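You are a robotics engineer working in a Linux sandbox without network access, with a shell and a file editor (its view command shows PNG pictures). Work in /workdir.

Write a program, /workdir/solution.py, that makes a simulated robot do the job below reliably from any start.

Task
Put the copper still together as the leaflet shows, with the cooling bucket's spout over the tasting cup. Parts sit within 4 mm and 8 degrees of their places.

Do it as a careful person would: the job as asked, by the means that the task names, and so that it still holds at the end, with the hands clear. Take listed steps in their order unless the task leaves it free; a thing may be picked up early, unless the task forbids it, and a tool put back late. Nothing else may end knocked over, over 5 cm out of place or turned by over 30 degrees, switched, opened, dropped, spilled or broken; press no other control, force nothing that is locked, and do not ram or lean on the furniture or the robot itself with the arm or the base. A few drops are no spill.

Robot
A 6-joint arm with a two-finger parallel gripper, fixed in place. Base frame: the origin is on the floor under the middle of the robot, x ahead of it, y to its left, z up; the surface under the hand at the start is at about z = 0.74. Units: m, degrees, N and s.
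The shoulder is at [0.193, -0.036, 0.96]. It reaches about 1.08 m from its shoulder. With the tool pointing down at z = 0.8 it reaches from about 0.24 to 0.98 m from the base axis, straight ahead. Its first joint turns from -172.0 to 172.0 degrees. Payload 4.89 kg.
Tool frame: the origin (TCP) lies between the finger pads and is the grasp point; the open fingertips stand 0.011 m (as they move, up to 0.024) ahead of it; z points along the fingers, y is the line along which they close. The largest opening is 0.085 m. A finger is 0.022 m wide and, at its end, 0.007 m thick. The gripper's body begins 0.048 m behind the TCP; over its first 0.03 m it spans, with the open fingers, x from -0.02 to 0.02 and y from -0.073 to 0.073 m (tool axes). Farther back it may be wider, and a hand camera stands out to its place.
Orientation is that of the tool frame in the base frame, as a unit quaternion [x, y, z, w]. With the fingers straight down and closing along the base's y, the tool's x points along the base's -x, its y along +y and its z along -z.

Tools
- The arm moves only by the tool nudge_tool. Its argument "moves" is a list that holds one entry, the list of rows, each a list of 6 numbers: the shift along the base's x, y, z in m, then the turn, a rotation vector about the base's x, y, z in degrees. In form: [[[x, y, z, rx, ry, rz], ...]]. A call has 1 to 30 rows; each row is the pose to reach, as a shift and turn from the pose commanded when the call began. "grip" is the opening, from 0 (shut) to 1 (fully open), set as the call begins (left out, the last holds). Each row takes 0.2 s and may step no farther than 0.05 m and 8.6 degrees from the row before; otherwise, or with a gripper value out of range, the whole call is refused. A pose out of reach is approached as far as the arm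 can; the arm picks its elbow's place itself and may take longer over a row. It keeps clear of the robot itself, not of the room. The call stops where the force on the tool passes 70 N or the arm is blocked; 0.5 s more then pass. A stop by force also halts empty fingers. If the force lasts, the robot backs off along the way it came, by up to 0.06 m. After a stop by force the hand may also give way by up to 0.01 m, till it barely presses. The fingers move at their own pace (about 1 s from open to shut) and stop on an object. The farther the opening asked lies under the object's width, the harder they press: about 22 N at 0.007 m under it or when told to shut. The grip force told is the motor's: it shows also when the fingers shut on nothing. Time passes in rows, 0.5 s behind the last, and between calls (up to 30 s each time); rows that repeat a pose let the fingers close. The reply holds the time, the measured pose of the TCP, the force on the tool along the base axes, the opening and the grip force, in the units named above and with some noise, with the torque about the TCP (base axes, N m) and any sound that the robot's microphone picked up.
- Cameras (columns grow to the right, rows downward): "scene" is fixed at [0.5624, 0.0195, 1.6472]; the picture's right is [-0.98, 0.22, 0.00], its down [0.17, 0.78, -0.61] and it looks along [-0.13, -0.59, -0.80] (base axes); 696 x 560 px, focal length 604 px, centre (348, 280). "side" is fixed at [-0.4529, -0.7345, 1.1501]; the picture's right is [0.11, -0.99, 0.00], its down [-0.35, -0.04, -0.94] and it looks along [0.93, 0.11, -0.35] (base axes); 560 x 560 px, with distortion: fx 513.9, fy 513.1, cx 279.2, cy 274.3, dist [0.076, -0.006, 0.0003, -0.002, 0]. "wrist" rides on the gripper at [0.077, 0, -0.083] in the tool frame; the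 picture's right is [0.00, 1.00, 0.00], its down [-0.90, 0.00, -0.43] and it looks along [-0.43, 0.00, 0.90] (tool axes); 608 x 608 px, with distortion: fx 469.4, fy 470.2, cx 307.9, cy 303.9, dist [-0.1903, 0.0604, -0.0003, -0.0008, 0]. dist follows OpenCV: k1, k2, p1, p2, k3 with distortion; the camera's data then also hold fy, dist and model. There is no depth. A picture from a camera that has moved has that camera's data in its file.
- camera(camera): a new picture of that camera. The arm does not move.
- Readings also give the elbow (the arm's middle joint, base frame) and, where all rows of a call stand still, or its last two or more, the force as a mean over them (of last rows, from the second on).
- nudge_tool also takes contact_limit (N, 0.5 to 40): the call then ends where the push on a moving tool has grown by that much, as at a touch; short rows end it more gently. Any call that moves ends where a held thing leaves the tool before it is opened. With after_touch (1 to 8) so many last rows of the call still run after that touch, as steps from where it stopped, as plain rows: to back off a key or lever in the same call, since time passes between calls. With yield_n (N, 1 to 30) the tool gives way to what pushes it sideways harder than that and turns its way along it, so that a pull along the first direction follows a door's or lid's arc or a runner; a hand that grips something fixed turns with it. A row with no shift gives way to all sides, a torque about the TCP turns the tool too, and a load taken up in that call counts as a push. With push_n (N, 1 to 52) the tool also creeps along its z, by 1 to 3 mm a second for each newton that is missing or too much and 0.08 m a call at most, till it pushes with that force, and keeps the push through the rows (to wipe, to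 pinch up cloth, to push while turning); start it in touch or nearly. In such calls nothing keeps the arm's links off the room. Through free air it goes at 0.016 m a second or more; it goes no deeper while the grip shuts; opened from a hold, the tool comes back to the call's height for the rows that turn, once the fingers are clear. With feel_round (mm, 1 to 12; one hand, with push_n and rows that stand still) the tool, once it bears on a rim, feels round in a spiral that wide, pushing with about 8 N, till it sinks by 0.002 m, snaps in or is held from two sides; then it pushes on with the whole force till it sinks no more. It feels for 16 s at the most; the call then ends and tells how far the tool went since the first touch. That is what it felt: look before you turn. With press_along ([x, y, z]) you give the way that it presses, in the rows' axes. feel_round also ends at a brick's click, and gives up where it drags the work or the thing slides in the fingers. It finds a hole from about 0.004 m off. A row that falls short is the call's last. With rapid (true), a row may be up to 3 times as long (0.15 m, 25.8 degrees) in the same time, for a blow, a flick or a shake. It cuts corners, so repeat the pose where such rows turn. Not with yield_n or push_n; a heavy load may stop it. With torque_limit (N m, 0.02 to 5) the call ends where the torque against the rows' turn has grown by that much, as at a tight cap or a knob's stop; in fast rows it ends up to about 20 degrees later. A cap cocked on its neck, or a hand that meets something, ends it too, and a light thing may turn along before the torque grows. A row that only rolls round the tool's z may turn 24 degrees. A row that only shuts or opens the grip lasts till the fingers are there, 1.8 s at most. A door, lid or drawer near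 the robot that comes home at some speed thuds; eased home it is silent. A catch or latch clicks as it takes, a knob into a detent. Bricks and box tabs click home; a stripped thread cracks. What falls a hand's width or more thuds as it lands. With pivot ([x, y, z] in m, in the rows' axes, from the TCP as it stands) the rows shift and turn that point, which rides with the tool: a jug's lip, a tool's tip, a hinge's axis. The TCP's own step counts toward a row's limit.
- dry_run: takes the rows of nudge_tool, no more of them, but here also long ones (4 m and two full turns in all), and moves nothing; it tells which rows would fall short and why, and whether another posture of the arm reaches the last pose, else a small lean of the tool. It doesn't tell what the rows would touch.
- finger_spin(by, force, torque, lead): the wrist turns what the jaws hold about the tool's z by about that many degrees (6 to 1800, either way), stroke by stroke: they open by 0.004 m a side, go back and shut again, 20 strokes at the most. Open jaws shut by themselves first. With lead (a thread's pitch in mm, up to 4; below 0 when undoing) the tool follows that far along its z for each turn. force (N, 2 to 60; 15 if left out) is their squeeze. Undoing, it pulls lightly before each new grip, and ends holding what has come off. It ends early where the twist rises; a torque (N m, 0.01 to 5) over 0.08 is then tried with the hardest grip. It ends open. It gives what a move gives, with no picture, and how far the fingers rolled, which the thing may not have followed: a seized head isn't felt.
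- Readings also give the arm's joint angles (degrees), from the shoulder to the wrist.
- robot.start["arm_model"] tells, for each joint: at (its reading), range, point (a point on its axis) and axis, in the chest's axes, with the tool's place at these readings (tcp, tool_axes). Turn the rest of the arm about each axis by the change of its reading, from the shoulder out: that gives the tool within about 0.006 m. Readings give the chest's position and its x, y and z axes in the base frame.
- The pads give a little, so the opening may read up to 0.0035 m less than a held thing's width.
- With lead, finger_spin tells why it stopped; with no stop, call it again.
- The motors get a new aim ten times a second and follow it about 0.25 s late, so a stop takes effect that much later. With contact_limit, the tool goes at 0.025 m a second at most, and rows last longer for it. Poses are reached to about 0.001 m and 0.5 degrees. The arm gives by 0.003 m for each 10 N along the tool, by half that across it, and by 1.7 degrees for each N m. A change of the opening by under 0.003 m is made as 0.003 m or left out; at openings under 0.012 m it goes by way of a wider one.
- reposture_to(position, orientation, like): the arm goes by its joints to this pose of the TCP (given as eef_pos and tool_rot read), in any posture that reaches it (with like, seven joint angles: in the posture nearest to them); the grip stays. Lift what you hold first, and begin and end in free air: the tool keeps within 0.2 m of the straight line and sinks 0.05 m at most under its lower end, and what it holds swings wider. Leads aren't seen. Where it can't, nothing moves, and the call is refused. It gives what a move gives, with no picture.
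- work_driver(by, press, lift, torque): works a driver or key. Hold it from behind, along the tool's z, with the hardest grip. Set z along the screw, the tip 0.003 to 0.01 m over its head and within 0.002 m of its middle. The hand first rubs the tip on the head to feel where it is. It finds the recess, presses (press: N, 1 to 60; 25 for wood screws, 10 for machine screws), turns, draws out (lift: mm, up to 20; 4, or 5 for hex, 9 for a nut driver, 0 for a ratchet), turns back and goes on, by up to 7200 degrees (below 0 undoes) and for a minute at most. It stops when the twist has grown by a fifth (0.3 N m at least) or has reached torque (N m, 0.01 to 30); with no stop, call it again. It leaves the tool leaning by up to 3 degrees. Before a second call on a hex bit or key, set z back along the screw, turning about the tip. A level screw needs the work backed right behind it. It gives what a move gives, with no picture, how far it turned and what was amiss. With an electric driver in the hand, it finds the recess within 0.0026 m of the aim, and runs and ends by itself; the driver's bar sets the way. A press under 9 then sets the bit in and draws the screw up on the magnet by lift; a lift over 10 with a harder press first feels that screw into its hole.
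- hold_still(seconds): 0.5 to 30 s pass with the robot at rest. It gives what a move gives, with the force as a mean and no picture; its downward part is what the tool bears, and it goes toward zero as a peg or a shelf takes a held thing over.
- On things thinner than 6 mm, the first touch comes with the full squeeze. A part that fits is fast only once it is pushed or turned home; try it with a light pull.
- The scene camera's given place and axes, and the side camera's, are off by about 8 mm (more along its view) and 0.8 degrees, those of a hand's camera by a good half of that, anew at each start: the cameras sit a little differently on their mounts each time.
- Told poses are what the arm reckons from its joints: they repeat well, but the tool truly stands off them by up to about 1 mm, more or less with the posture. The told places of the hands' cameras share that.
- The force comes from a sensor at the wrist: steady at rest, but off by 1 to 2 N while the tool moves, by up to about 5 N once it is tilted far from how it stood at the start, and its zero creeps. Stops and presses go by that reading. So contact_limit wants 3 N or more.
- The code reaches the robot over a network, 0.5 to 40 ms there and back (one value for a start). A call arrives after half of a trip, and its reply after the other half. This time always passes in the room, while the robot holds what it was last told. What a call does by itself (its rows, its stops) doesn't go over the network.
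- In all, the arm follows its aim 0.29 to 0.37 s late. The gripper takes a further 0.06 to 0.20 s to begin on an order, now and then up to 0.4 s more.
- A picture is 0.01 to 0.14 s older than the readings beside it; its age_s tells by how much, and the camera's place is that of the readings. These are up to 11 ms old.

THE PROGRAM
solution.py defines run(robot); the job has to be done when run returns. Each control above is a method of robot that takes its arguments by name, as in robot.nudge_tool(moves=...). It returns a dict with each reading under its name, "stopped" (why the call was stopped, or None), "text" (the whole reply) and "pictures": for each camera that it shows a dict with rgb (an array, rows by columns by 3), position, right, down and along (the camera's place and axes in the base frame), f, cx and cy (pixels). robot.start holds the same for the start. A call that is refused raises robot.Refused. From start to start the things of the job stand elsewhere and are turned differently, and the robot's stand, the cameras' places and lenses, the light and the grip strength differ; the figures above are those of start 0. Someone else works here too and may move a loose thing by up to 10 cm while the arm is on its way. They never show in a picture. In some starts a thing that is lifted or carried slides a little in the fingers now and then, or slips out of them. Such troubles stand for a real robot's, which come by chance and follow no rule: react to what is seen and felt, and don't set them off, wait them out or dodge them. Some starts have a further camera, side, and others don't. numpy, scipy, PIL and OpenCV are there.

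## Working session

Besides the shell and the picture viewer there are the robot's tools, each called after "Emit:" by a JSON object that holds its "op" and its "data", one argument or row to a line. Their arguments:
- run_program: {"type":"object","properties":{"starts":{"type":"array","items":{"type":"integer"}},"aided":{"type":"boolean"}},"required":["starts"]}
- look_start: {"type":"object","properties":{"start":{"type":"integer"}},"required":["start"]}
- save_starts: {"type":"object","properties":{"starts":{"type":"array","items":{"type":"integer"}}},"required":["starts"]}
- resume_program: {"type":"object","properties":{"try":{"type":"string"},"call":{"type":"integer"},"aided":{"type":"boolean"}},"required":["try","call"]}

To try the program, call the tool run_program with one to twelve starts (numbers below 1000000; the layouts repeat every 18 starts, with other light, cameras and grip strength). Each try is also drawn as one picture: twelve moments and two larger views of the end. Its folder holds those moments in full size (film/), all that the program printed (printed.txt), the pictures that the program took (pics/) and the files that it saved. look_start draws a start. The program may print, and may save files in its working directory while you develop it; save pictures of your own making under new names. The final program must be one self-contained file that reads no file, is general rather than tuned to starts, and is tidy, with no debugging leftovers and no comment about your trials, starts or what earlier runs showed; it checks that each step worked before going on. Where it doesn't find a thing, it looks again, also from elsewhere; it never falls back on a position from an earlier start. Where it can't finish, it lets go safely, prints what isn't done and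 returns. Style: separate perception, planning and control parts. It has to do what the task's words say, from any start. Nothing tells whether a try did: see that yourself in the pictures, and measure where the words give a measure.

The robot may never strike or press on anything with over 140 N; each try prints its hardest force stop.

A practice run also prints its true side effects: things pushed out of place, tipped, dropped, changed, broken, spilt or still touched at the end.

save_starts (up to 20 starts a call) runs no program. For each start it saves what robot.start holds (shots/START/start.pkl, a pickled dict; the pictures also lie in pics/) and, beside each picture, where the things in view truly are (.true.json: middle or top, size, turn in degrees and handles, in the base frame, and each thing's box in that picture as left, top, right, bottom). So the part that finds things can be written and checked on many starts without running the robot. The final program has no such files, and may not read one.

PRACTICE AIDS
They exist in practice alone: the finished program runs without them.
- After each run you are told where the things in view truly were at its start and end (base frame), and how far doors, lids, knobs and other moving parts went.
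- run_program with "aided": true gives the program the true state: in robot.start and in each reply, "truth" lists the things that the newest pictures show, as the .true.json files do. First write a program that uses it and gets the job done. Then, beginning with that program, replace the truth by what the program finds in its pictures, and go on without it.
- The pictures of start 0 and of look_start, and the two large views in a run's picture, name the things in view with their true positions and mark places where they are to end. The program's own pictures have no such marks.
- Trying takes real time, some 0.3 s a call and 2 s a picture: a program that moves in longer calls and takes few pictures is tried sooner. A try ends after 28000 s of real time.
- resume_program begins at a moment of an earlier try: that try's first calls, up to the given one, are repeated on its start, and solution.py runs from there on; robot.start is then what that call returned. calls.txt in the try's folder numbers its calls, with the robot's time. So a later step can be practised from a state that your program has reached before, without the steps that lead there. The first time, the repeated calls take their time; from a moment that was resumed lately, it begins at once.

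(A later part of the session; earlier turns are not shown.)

```bash
cd /workdir && cp -r src /tmp/src_bak1 && cat dev/lib.py dev/t6.py dev/t7.py dev/mk.sh dev/lg.sh && cat dev/t7a.txt dev/t7b.txt | cut -c1-220
```

```text
import os;os.environ['OMP_NUM_THREADS']=os.environ['OPENBLAS_NUM_THREADS']='1'
import glob,pickle,json,sys,time
_src=''.join(open(f).read() for f in sorted(glob.glob('/workdir/src/*.py')))
exec(compile(_src,'/workdir/dev/all_src.py','exec'));open('/workdir/dev/all_src.py','w').write(_src)
def overlay(view,bodies,centre=None,half=None,out=500,draw=True,others=(),flip=True):
    if centre is None:
        px=view.project(apply(bodies[0][1],bodies[0][0].cloud));lo,hi=px.min(0),px.max(0);centre=(lo+hi)/2
        half=half or min(320,(hi-lo).max()/2*1.12+4)
    s=out/(2*half);M=np.array([[s,0,out/2-s*centre[0]],[0,s,out/2-s*centre[1]]])
    if flip: M=np.array([[-s,0,out/2+s*centre[0]],[0,-s,out/2+s*centre[1]]])
    im=cv2.warpAffine((255*(view.rgb[:,:,::-1]/255.)**0.75).astype(np.uint8),M,(out,out),flags=cv2.INTER_CUBIC)
    for sh,pl in bodies if draw else []:
        c=Contour(view,sh,pl,[b for b in [*bodies,*others] if b[0] is not sh])
        if len(c):
            for p in c.lines(pl)[1]@M[:,:2].T+M[:,2]: cv2.circle(im,tuple((p*16).round().astype(int)),12,(0,255,0),-1,cv2.LINE_AA,4)
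    return im
def grid(ims,n,path):
    ims=list(ims)
    while len(ims)%n: ims.append(np.zeros_like(ims[0]))
    cv2.imwrite(path,np.vstack([np.hstack(ims[i:i+n]) for i in range(0,len(ims),n)]))
def ortho(view,place,lo,hi,z=None,scale=4,step=10):
    """plane z (mm) of the part frame, or the xz plane when z is None"""
    a=np.arange(lo[0],hi[0],1/scale);b=np.arange(hi[1],lo[1],-1/scale);A,B=np.meshgrid(a,b)
    P=np.stack([A,B,A*0+z],-1) if z is not None else np.stack([A,A*0,B],-1)
    im=cv2.remap((255*(view.rgb[:,:,::-1]/255.)**0.7).astype(np.uint8),view.project(apply(place,P*MM)).astype(np.float32),None,cv2.INTER_CUBIC);o=im.copy()
    for x in range(int(np.ceil(lo[0]/step))*step,int(hi[0]),step):
        u=int(round((x-lo[0])*scale));cv2.line(o,(u,0),(u,len(b)),(255,255,0),1);cv2.putText(im,str(x),(u+1,10),0,0.35,(255,255,255));cv2.putText(o,str(x),(u+1,10),0,0.35,(255,255,255))
    for y in range(int(np.ceil(lo[1]/step))*step,int(hi[1]),step):
        v=int(round((hi[1]-y)*scale));cv2.line(o,(0,v),(len(a),v),(255,255,0),1);cv2.putText(im,str(y),(0,v-2),0,0.35,(255,255,255));cv2.putText(o,str(y),(0,v-2),0,0.35,(255,255,255))
    return cv2.addWeighted(im,0.75,o,0.25,0)
def truth_pose(t):
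    off={'cooling bucket':(0,0.016,0),'iron trivet':(0,0,0),'swan neck pipe':(0,0,0)}.get(t['name'],(0,0,0))
    return pose((*t['centre'][:2],t['foot_top_z'][0]),t['yaw'])@pose(off)
NAMES={'still base':'base','spirit burner':'burner','wick holder':'wick','tasting cup':'cup','iron trivet':'trivet','copper boiler':'boiler','copper dome':'dome','cooling bucket':'bucket','copper coil':'coil','swan neck pipe':'pipe','thermometer':'thermometer','pipe stand':'stand','leaflet':'leaflet'}
def truth_pose(t):
    n=NAMES[t['name']]
    off={'bucket':(0,0.016,0),'trivet':(0,-0.0034,0),'pipe':(-0.072,0,0),'stand':(-0.1176,0,0),'leaflet':(0,-0.095,0)}.get(n,(0,0,0))
    return pose((*t['centre'][:2],t['foot_top_z'][0]),t['yaw'])@pose(off)
def load(k):
    start,shots=pickle.load(open(f'/workdir/data/s{k}.pkl','rb'))
    T={}
    for t in start['truth']+[t for s in shots for t in s[2]]:
        if t['name'] in NAMES: T[NAMES[t['name']]]=t
    return start,shots,T
PARTS=dict(base=BASE,stand=STAND,leaflet=LEAFLET,burner=BURNER,cup=CUP,wick=WICK,trivet=TRIVET,boiler=BOILER,dome=DOME,bucket=BUCKET,coil=COIL,pipe=PIPE,thermometer=THERMOMETER)
SHORT={v:k for k,v in PARTS.items()}
BYNAME={p.name:p for p in PARTS.values()}
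class Run:
    """Run('runs/008_start0'): .view(i) .state(i) (first state logged after picture i) .world(i)"""
    def __init__(s,d):
        s.d=d if '/' in d else sorted(glob.glob(f'/workdir/runs/{d}*'))[-1]
        s.pics,s.states,s.start=pickle.load(open(s.d+'/dbg.pkl','rb'));s.cam=Camera();s.V={}
        s.files=sorted(f for f in glob.glob(s.d+'/pics/*_wrist.png') if not os.path.basename(f).startswith('000'))
        s.files.sort(key=lambda f:int(os.path.basename(f).split('_')[0]))
        for i in range(0,min(16,len(s.pics))): s.view(i)
        if s.states: s.cam.mount=s.states[-1][5]
    def view(s,i):
        if i not in s.V:
            n,p,gap,tr=s.pics[i];p=dict(p);p['rgb']=cv2.imread(s.files[i])[:,:,::-1];s.V[i]=View(p,s.cam,gap)
        return s.V[i]
    def state(s,i,name=None,last=False):
        c=[x for x in s.states if x[1]==i+1 and name in(None,x[2])] or [x for x in s.states if x[1]<=i+1][-1:]
        return c[-1 if last else 0]
    def world(s,i,**k):
        w=World();w.poses={BYNAME[n]:m for n,m in s.state(i,**k)[3].items()};return w
    def truth(s,i): return {NAMES[t['name']]:t for t in s.pics[i][3] or [] if t['name'] in NAMES}
    def show(s,i,out=608,**k):
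        st=s.state(i,**k);v=s.view(i);b=s.world(i,**k).bodies()
        if st[4]: b.append((BYNAME[st[4][0]].shape,v.tool@inverse(st[4][1])))
        im=overlay(v,b,(304,304),304,out);cv2.putText(im,str(i),(4,16),0,0.6,(255,255,255),2);return im
# offline planner chain: t6.py nominal K.. | drops K.. | rests K PART..
exec(open('/workdir/dev/lib.py').read())
class FakeArm: pass
def mkjob(start,poses,table):
    j=Job.__new__(Job);j.arm=FakeArm();j.arm.kinematics=Kinematics(start);j.world=World();j.world.poses=dict(poses);j.world.table=table;j.load=None
    j.arm.tool=tool_pose((0.45,-0.1,1.1),0);j.arm.gap=OPEN;return j
def chain(j,p,n=6):
    o='';w=j.world
    for _ in range(n):
        t=time.time();o+=f' [{tilt_of(w.poses[p]):.0f}]'
        plan=j.plan(p,w.poses[p])
        if plan is None:
            plan=j.space(p).plan_rescue(p,w.poses[p]);o+=' rescue'
            if plan is None: return o+' STUCK'+f' {time.time()-t:.0f}s'
        hold,wd=plan
        a=w.poses[p]@hold;r1=j.space().route(j.arm.tool,backed(a,0.13),OPEN);rise=rise_from(p,w.poses[p]);pl=w.poses.pop(p)
        j.load=Load(p,hold,wd,tilt_of(pl));S=j.space();out=S.way_out(a,wd,j.load.points(),rise);j.arm.tool=shifted(a,out)
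        G=j.seat_goals(p);g=next(j.suited(G),None);fin=g is not None;rise=G.rise
        if not fin:
            try: g=j.choose_rest();rise=HOVER
            except Stuck: w.poses[p]=pl;return o+' NOGOAL'
        b=g@hold;r2=S.route(j.arm.tool,shifted(b,rise*UP),wd,j.load.points())
        o+=f" w{wd/MM:.0f} {180-tilt_of(a):.0f}>{180-tilt_of(b):.0f} r{S.room(a,wd+PLAY)/MM:.0f}/{S.room(b,wd+PLAY)/MM:.0f}{'' if r1 else ' R1!'}{'' if r2 else ' R2!'}{' side' if abs(out[0])+abs(out[1])>0 else ''} {time.time()-t:.0f}s"
        w.poses[p]=g;j.load=None;j.arm.tool=backed(b,0.1)
        if fin: return o+' OK'
    return o+' LOOP'
def layout(k):
    start,shots,T=load(k);mt,Q=pickle.load(open(f'/workdir/data/fit{k}.pkl','rb'));cam=Camera();tb=TableMap()
    V=[View(s[1],cam,0.085) for s in shots if s[0]=='survey'];cam.mount=mt
    for v in V: tb.add(v)
    return start,{PARTS[n]:p for n,p in Q.items()},tb
def before(j,p):
    for q in STEPS[:STEPS.index(p)]: j.world.poses[q]=j.world.seat(q)
if __name__=='__main__':
  mode=sys.argv[1]
  if mode=='nominal':
    for k in map(int,sys.argv[2:]):
        j=mkjob(*layout(k));print(k,' |'.join(SHORT[p][:3]+chain(j,p).replace(' [0]','').replace(' OK','') for p in STEPS),flush=True)
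  if mode=='drops':
    for k in map(int,sys.argv[2:]):
        start,Q,tb=layout(k+18);r=Run(f'012_start{k}')
        for name,n0,n1,last,known,t in pickle.load(open(r.d+'/drops.pkl','rb')):
            p=BYNAME[name];nx=[x for x in r.states if x[1]>=n1 and name in x[3]]
            if t['centre'][2]<0.7 or tilt_of(nx[0][3][name])<5 or p is BURNER: continue
            j=mkjob(start,Q,tb);before(j,p);j.world.poses[p]=nx[0][3][name];print(k,SHORT[p],chain(j,p),flush=True)
  if mode=='rests':
    rng=np.random.default_rng(int(sys.argv[2]));start,Q,tb=layout(int(sys.argv[2]))
    for p in [PARTS[n] for n in sys.argv[3:]] or STEPS:
        for rest in rests(p)[1:]:
            j=mkjob(start,Q,tb);before(j,p);S=j.space(p)
            while True:
                pl=pose((*(Q[p][:2,3]+rng.normal(0,0.06,2)),TABLE),rng.uniform(0,360))@rest
                if S.tree.query(apply(pl,p.shape.cloud[::5]))[0].min()>2*MM and depth_inside(tb.outline,pl[:3,3])>0.04 and cKDTree(S.tree.data[:,:2]).query(pl[:2,3])[0]>0.008: break
            j.world.poses[p]=pl;print(sys.argv[2],SHORT[p],f'R{np.linalg.norm(pl[:2,3]-(0.06,0)):.2f}',chain(j,p),flush=True)
# statistical fallen-part planner test: t7.py SEED N [parts]
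exec(open('/workdir/dev/t6.py').read().split("if __name__")[0])
def fallen(j,p,rng,tb):
    w=j.world;S=j.space(p);a=w.poses[p][:2,3];b=w.seat(p)[:2,3];R=rests(p)[1:]
    if p is BOILER: R=R[:1]
    wts=np.array([0.25 if tilt_of(r)>170 and p is not THERMOMETER else 1 for r in R]);rest=R[rng.choice(len(R),p=wts/wts.sum())]
    flat=cKDTree(S.tree.data[S.tree.data[:,2]<TABLE+0.03][:,:2]);pts=p.shape.cloud[::4]
    def ok(pl): return S.tree.query(apply(pl,pts))[0].min()>1*MM and depth_inside(tb.outline,pl[:3,3])>0.02 and flat.query(apply(pl,p.shape.middle)[:2])[0]>0.008
    while True:
        pl=pose((*(a+(b-a)*rng.uniform()**2+rng.normal(0,0.04,2)),TABLE),rng.uniform(0,360))@rest
        if ok(pl): break
    ax=pl[:3,2];d=unit(np.cross(ax,UP))*rng.choice([-1,1]) if abs(ax[2])<0.9 else direction(rng.uniform(0,360));touch=''
    for _ in range(int(rng.uniform(0,0.15)/0.002)):
        if not ok(shifted(pl,0.002*d)): touch='T';break
        pl=shifted(pl,0.002*d)
    return pl,touch
def case(seed,p):
    rng=np.random.default_rng([seed,STEPS.index(p)]);k=18+int(rng.integers(18))
    if k not in LAY: LAY[k]=layout(k)
    start,Q,tb=LAY[k];j=mkjob(start,Q,tb);before(j,p);pl,touch=fallen(j,p,rng,tb);j.world.poses[p]=pl
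    return j,k,touch
LAY={}
if __name__=='__main__':
  for seed in range(int(sys.argv[1]),int(sys.argv[1])+int(sys.argv[2])):
    for p in [PARTS[n] for n in sys.argv[3:]] or STEPS:
        j,k,touch=case(seed,p)
        print(seed,k,SHORT[p],touch,f'R{np.linalg.norm(j.world.poses[p][:2,3]-(0.06,0)):.2f}',chain(j,p),flush=True)
#!/bin/sh
# mk.sh [clean]
cd /workdir
if [ "$1" = clean ]; then cat src/*.py > solution.py; else cat src/*.py dev/debug.py > solution.py; fi
python3 -c "import ast;ast.parse(open('solution.py').read())" && wc -l solution.py
#!/bin/sh
# lg.sh RUN [pattern]: the log without plain moves
d=$(ls -d /workdir/runs/$1* | tail -1)
grep -v "nudge.*{} ->.*[0-9] $" $d/log.txt | grep -v "{'grip'" | grep -v "^\S* \S* \S* \(measure_load\|review\|back_off\|release\|look_round.*\|plan.*\) *$" | sed -e 's/stopped in row \([0-9]*\): the force on the tool changed.*/TOUCH row \1/' -e 's/\(0\.[0-9][0-9]\)[0-9]\{6,\}/\1/g' | cut -c1-${W:-220}
0 27 cup  R0.55  [85] w38 19>6 r5/13 9s [85] w38 35>50 r11/22 1s OK
0 22 thermometer  R0.65  [90] w32 41>50 r6/20 1s OK
1 27 cup  R0.54  [85] w38 35>50 r9/23 1s OK
1 22 thermometer T R0.73  [51] w32 23>50 r4/20 3s OK
2 23 cup T R0.75  [180] w34 40>55 r8/4 3s [85] w38 45>40 r11/24 1s OK
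2 35 thermometer  R0.82  [51] w32 15>40 r7/15 0s OK
3 35 cup  R0.58  [85] w38 6>6 r7/10 7s [85] w38 45>40 r11/24 0s OK
3 24 thermometer  R0.64  [51] w32 21>30 r11/21 1s OK
4 25 cup  R0.70  [85] w38 46>40 r6/13 1s OK
4 18 thermometer T R0.84  [180] w6 40>50 r11/4 2s [90] w32 41>50 r6/20 1s OK
5 20 cup  R0.68  [85] w38 6>6 r13/13 5s [85] w38 35>50 r11/19 0s OK
5 34 thermometer T R0.79  [90] w32 12>29 r5/16 2s [51] w32 21>30 r11/21 1s OK
6 19 cup  R0.81  [85] w38 6>6 r13/13 3s [85] w38 45>40 r11/24 0s OK
6 30 thermometer  R0.67  [90] w32 50>40 r6/20 1s OK
7 33 cup T R0.69  [85] w38 36>50 r4/21 1s OK
7 33 thermometer  R0.66  [90] w32 41>50 r8/10 1s OK
8 33 cup T R0.76  [85] w34 6>6 r9/9 4s [85] w38 25>60 r10/15 1s OK
8 34 thermometer  R0.74  [51] w32 21>30 r11/21 1s OK
9 22 cup  R0.62  [85] w38 35>50 r9/22 1s OK
9 21 thermometer  R0.67  [51] w32 21>30 r11/21 0s OK
10 34 cup T R0.64  [85] w38 30>60 r9/21 2s OK
10 33 thermometer  R0.86  [180] w32 50>41 r6/4 3s [90] w32 31>60 r7/7 1s OK
11 23 cup  R0.56  [180] w38 50>45 r6/8 3s [85] w38 45>40 r11/24 1s OK
11 22 thermometer  R0.62  [90] w32 41>50 r6/20 1s OK
12 34 cup T R0.95  [85] w34 36>25 r4/16 5s [85] w38 45>40 r9/22 0s OK
12 23 thermometer  R0.69  [51] w32 21>30 r6/21 1s OK
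13 35 cup  R0.74  [85] w38 27>60 r6/14 R2! 2s OK
13 25 thermometer  R0.52  [180] w32 50>41 r6/4 2s [90] w32 41>50 r6/20 0s OK
14 18 cup  R0.60  [85] w38 46>40 r6/4 1s OK
14 21 thermometer T R0.73  [90] w6 23>7 r10/14 4s [90] w32 41>50 r6/20 1s OK
15 31 cup  R0.53  [85] w38 6>6 r13/13 4s [85] w38 25>60 r10/9 0s OK
15 28 thermometer  R0.62  [180] w32 40>50 r5/4 2s [90] w32 31>60 r9/19 1s OK
16 25 cup  R0.44  [85] w38 35>50 r7/10 4s OK
16 32 thermometer  R0.74  [90] w32 12>29 r8/7 3s [51] w32 21>30 r11/21 1s OK
17 20 cup T R0.59  [85] w38 42>50 r4/23 1s OK
17 22 thermometer  R0.74  [51] w32 21>30 r7/18 1s OK
18 34 cup T R0.87  [180] w34 50>45 r8/9 2s [85] w38 25>60 r10/7 1s OK
18 35 thermometer  R0.81  [90] w32 37>60 r4/21 1s OK
19 27 cup  R0.52  [85] w38 45>40 r11/24 1s OK
19 18 thermometer T R0.78  [180] w6 10>10 r5/16 18s [180] w32 40>50 r5/4 2s [90] w32 41>50 r6/20 1s OK
0 35 wick  R0.79  [135] w22 35>39 r7/6 5s [62] w22 32>30 r4/6 3s OK
0 33 burner  R0.63  [90] w42 40>50 r8/11 3s OK
1 29 wick  R0.73  [135] w22 15>30 r5/6 4s [90] w22 11>19 r8/8 7s [62] w22 22>40 r7/5 3s OK
1 26 burner T R0.89  [90] rescue w31 0>0 r6/18 5s [90] w42 40>50 r8/10 2s OK
2 27 wick T R0.71  [62] rescue w29 0>0 r5/9 13s [62] w22 22>40 r7/5 6s OK
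2 33 burner  R0.50  [90] w42 40>50 r8/11 3s OK
3 33 wick  R0.88  [62] w22 22>40 r7/5 4s OK
3 32 burner  R0.60  [90] w42 40>50 r9/12 1s OK
4 23 wick  R0.73  [62] w22 3>3 r6/8 10s [62] w22 22>40 r7/5 6s OK
4 31 burner T R0.66  [90] rescue w39 0>0 r10/19 10s [90] w42 40>50 r8/10 4s OK
5 32 wick  R0.67  [135] rescue w25 30>13 r7/6 R2! 7s [135] w22 5>40 r9/5 2s [90] w22 11>19 r8/8 6s [62] w22 22>40 r7/5 4s OK
5 30 burner  R0.76  [90] w42 6>6 r16/16 3s [90] w42 40>50 r5/9 1s OK
6 27 wick  R0.63  [90] w22 15>11 r6/9 4s [90] w22 51>40 r5/5 9s [0] w22 0>0 r17/8 8s OK
6 26 burner  R0.86  [90] w42 40>50 r8/10 3s OK
7 23 wick  R0.72  [135] w22 19>59 r4/4 5s [62] w22 22>40 r7/5 5s OK
7 35 burner  R0.63  [90] w42 28>21 r6/14 4s [90] w42 41>50 r9/8 1s OK
8 18 wick T R0.75  [135] rescue STUCK 7s
8 30 burner  R0.82  [90] w42 6>6 r16/16 2s [90] w42 38>60 r4/8 1s OK
9 19 wick  R0.83  [90] w22 40>50 r6/5 6s [0] w22 0>0 r17/8 5s OK
9 25 burner  R0.78  [90] w42 40>50 r8/11 3s OK
10 34 wick T R0.80  [62] w22 30>40 r4/6 6s [0] w22 0>0 r17/8 4s OK
10 31 burner  R0.65  [90] w42 40>50 r9/11 2s OK
11 20 wick  R0.72  [135] rescue w26 0>0 r8/8 5s [135] w22 35>39 r7/6 2s [62] w22 22>40 r7/5 2s OK
11 20 burner  R0.90  [90] w42 46>50 r4/13 1s OK
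12 30 wick  R0.71  [90] rescue w30 0>0 r5/8 7s [90] w22 11>19 r8/8 5s [62] w22 22>40 r7/5 3s OK
12 29 burner T R0.56  [90] rescue w34 0>0 r7/18 8s [90] w42 40>50 r8/10 2s OK
13 18 wick T R0.77  [62] rescue STUCK 7s
13 34 burner  R0.63  [90] w42 41>50 r7/11 2s OK
14 28 wick  R0.79  [135] w22 5>40 r5/7 2s [90] w22 51>40 r5/5 6s [0] w22 0>0 r17/8 5s OK
14 20 burner  R0.93  [90] w42 11>11 r11/11 4s [90] w42 40>50 r10/12 1s OK
15 33 wick  R0.87  [135] w22 25>49 r4/7 6s [62] w22 22>40 r7/5 6s OK
15 34 burner  R0.68  [90] w42 31>60 r7/7 1s OK
16 21 wick T R0.71  [62] rescue STUCK 9s
16 27 burner  R1.08  [90] w42 44>50 r6/13 0s OK
17 32 wick  R0.74  [62] w22 22>40 r7/5 7s OK
17 31 burner  R0.56  [180] w42 50>40 r10/11 3s [90] w42 30>60 r10/10 1s OK
18 22 wick T R0.72  [135] rescue w25 15>40 r7/5 8s [90] w22 30>60 r5/4 5s [0] w22 0>0 r17/8 4s OK
18 34 burner  R0.71  [90] w42 6>6 r16/16 3s [90] w42 30>60 r12/8 1s OK
19 19 wick  R0.66  [90] w22 11>19 r8/8 5s [62] w22 32>30 r4/6 4s OK
19 28 burner  R0.53  [90] w42 41>50 r7/13 1s OK
```

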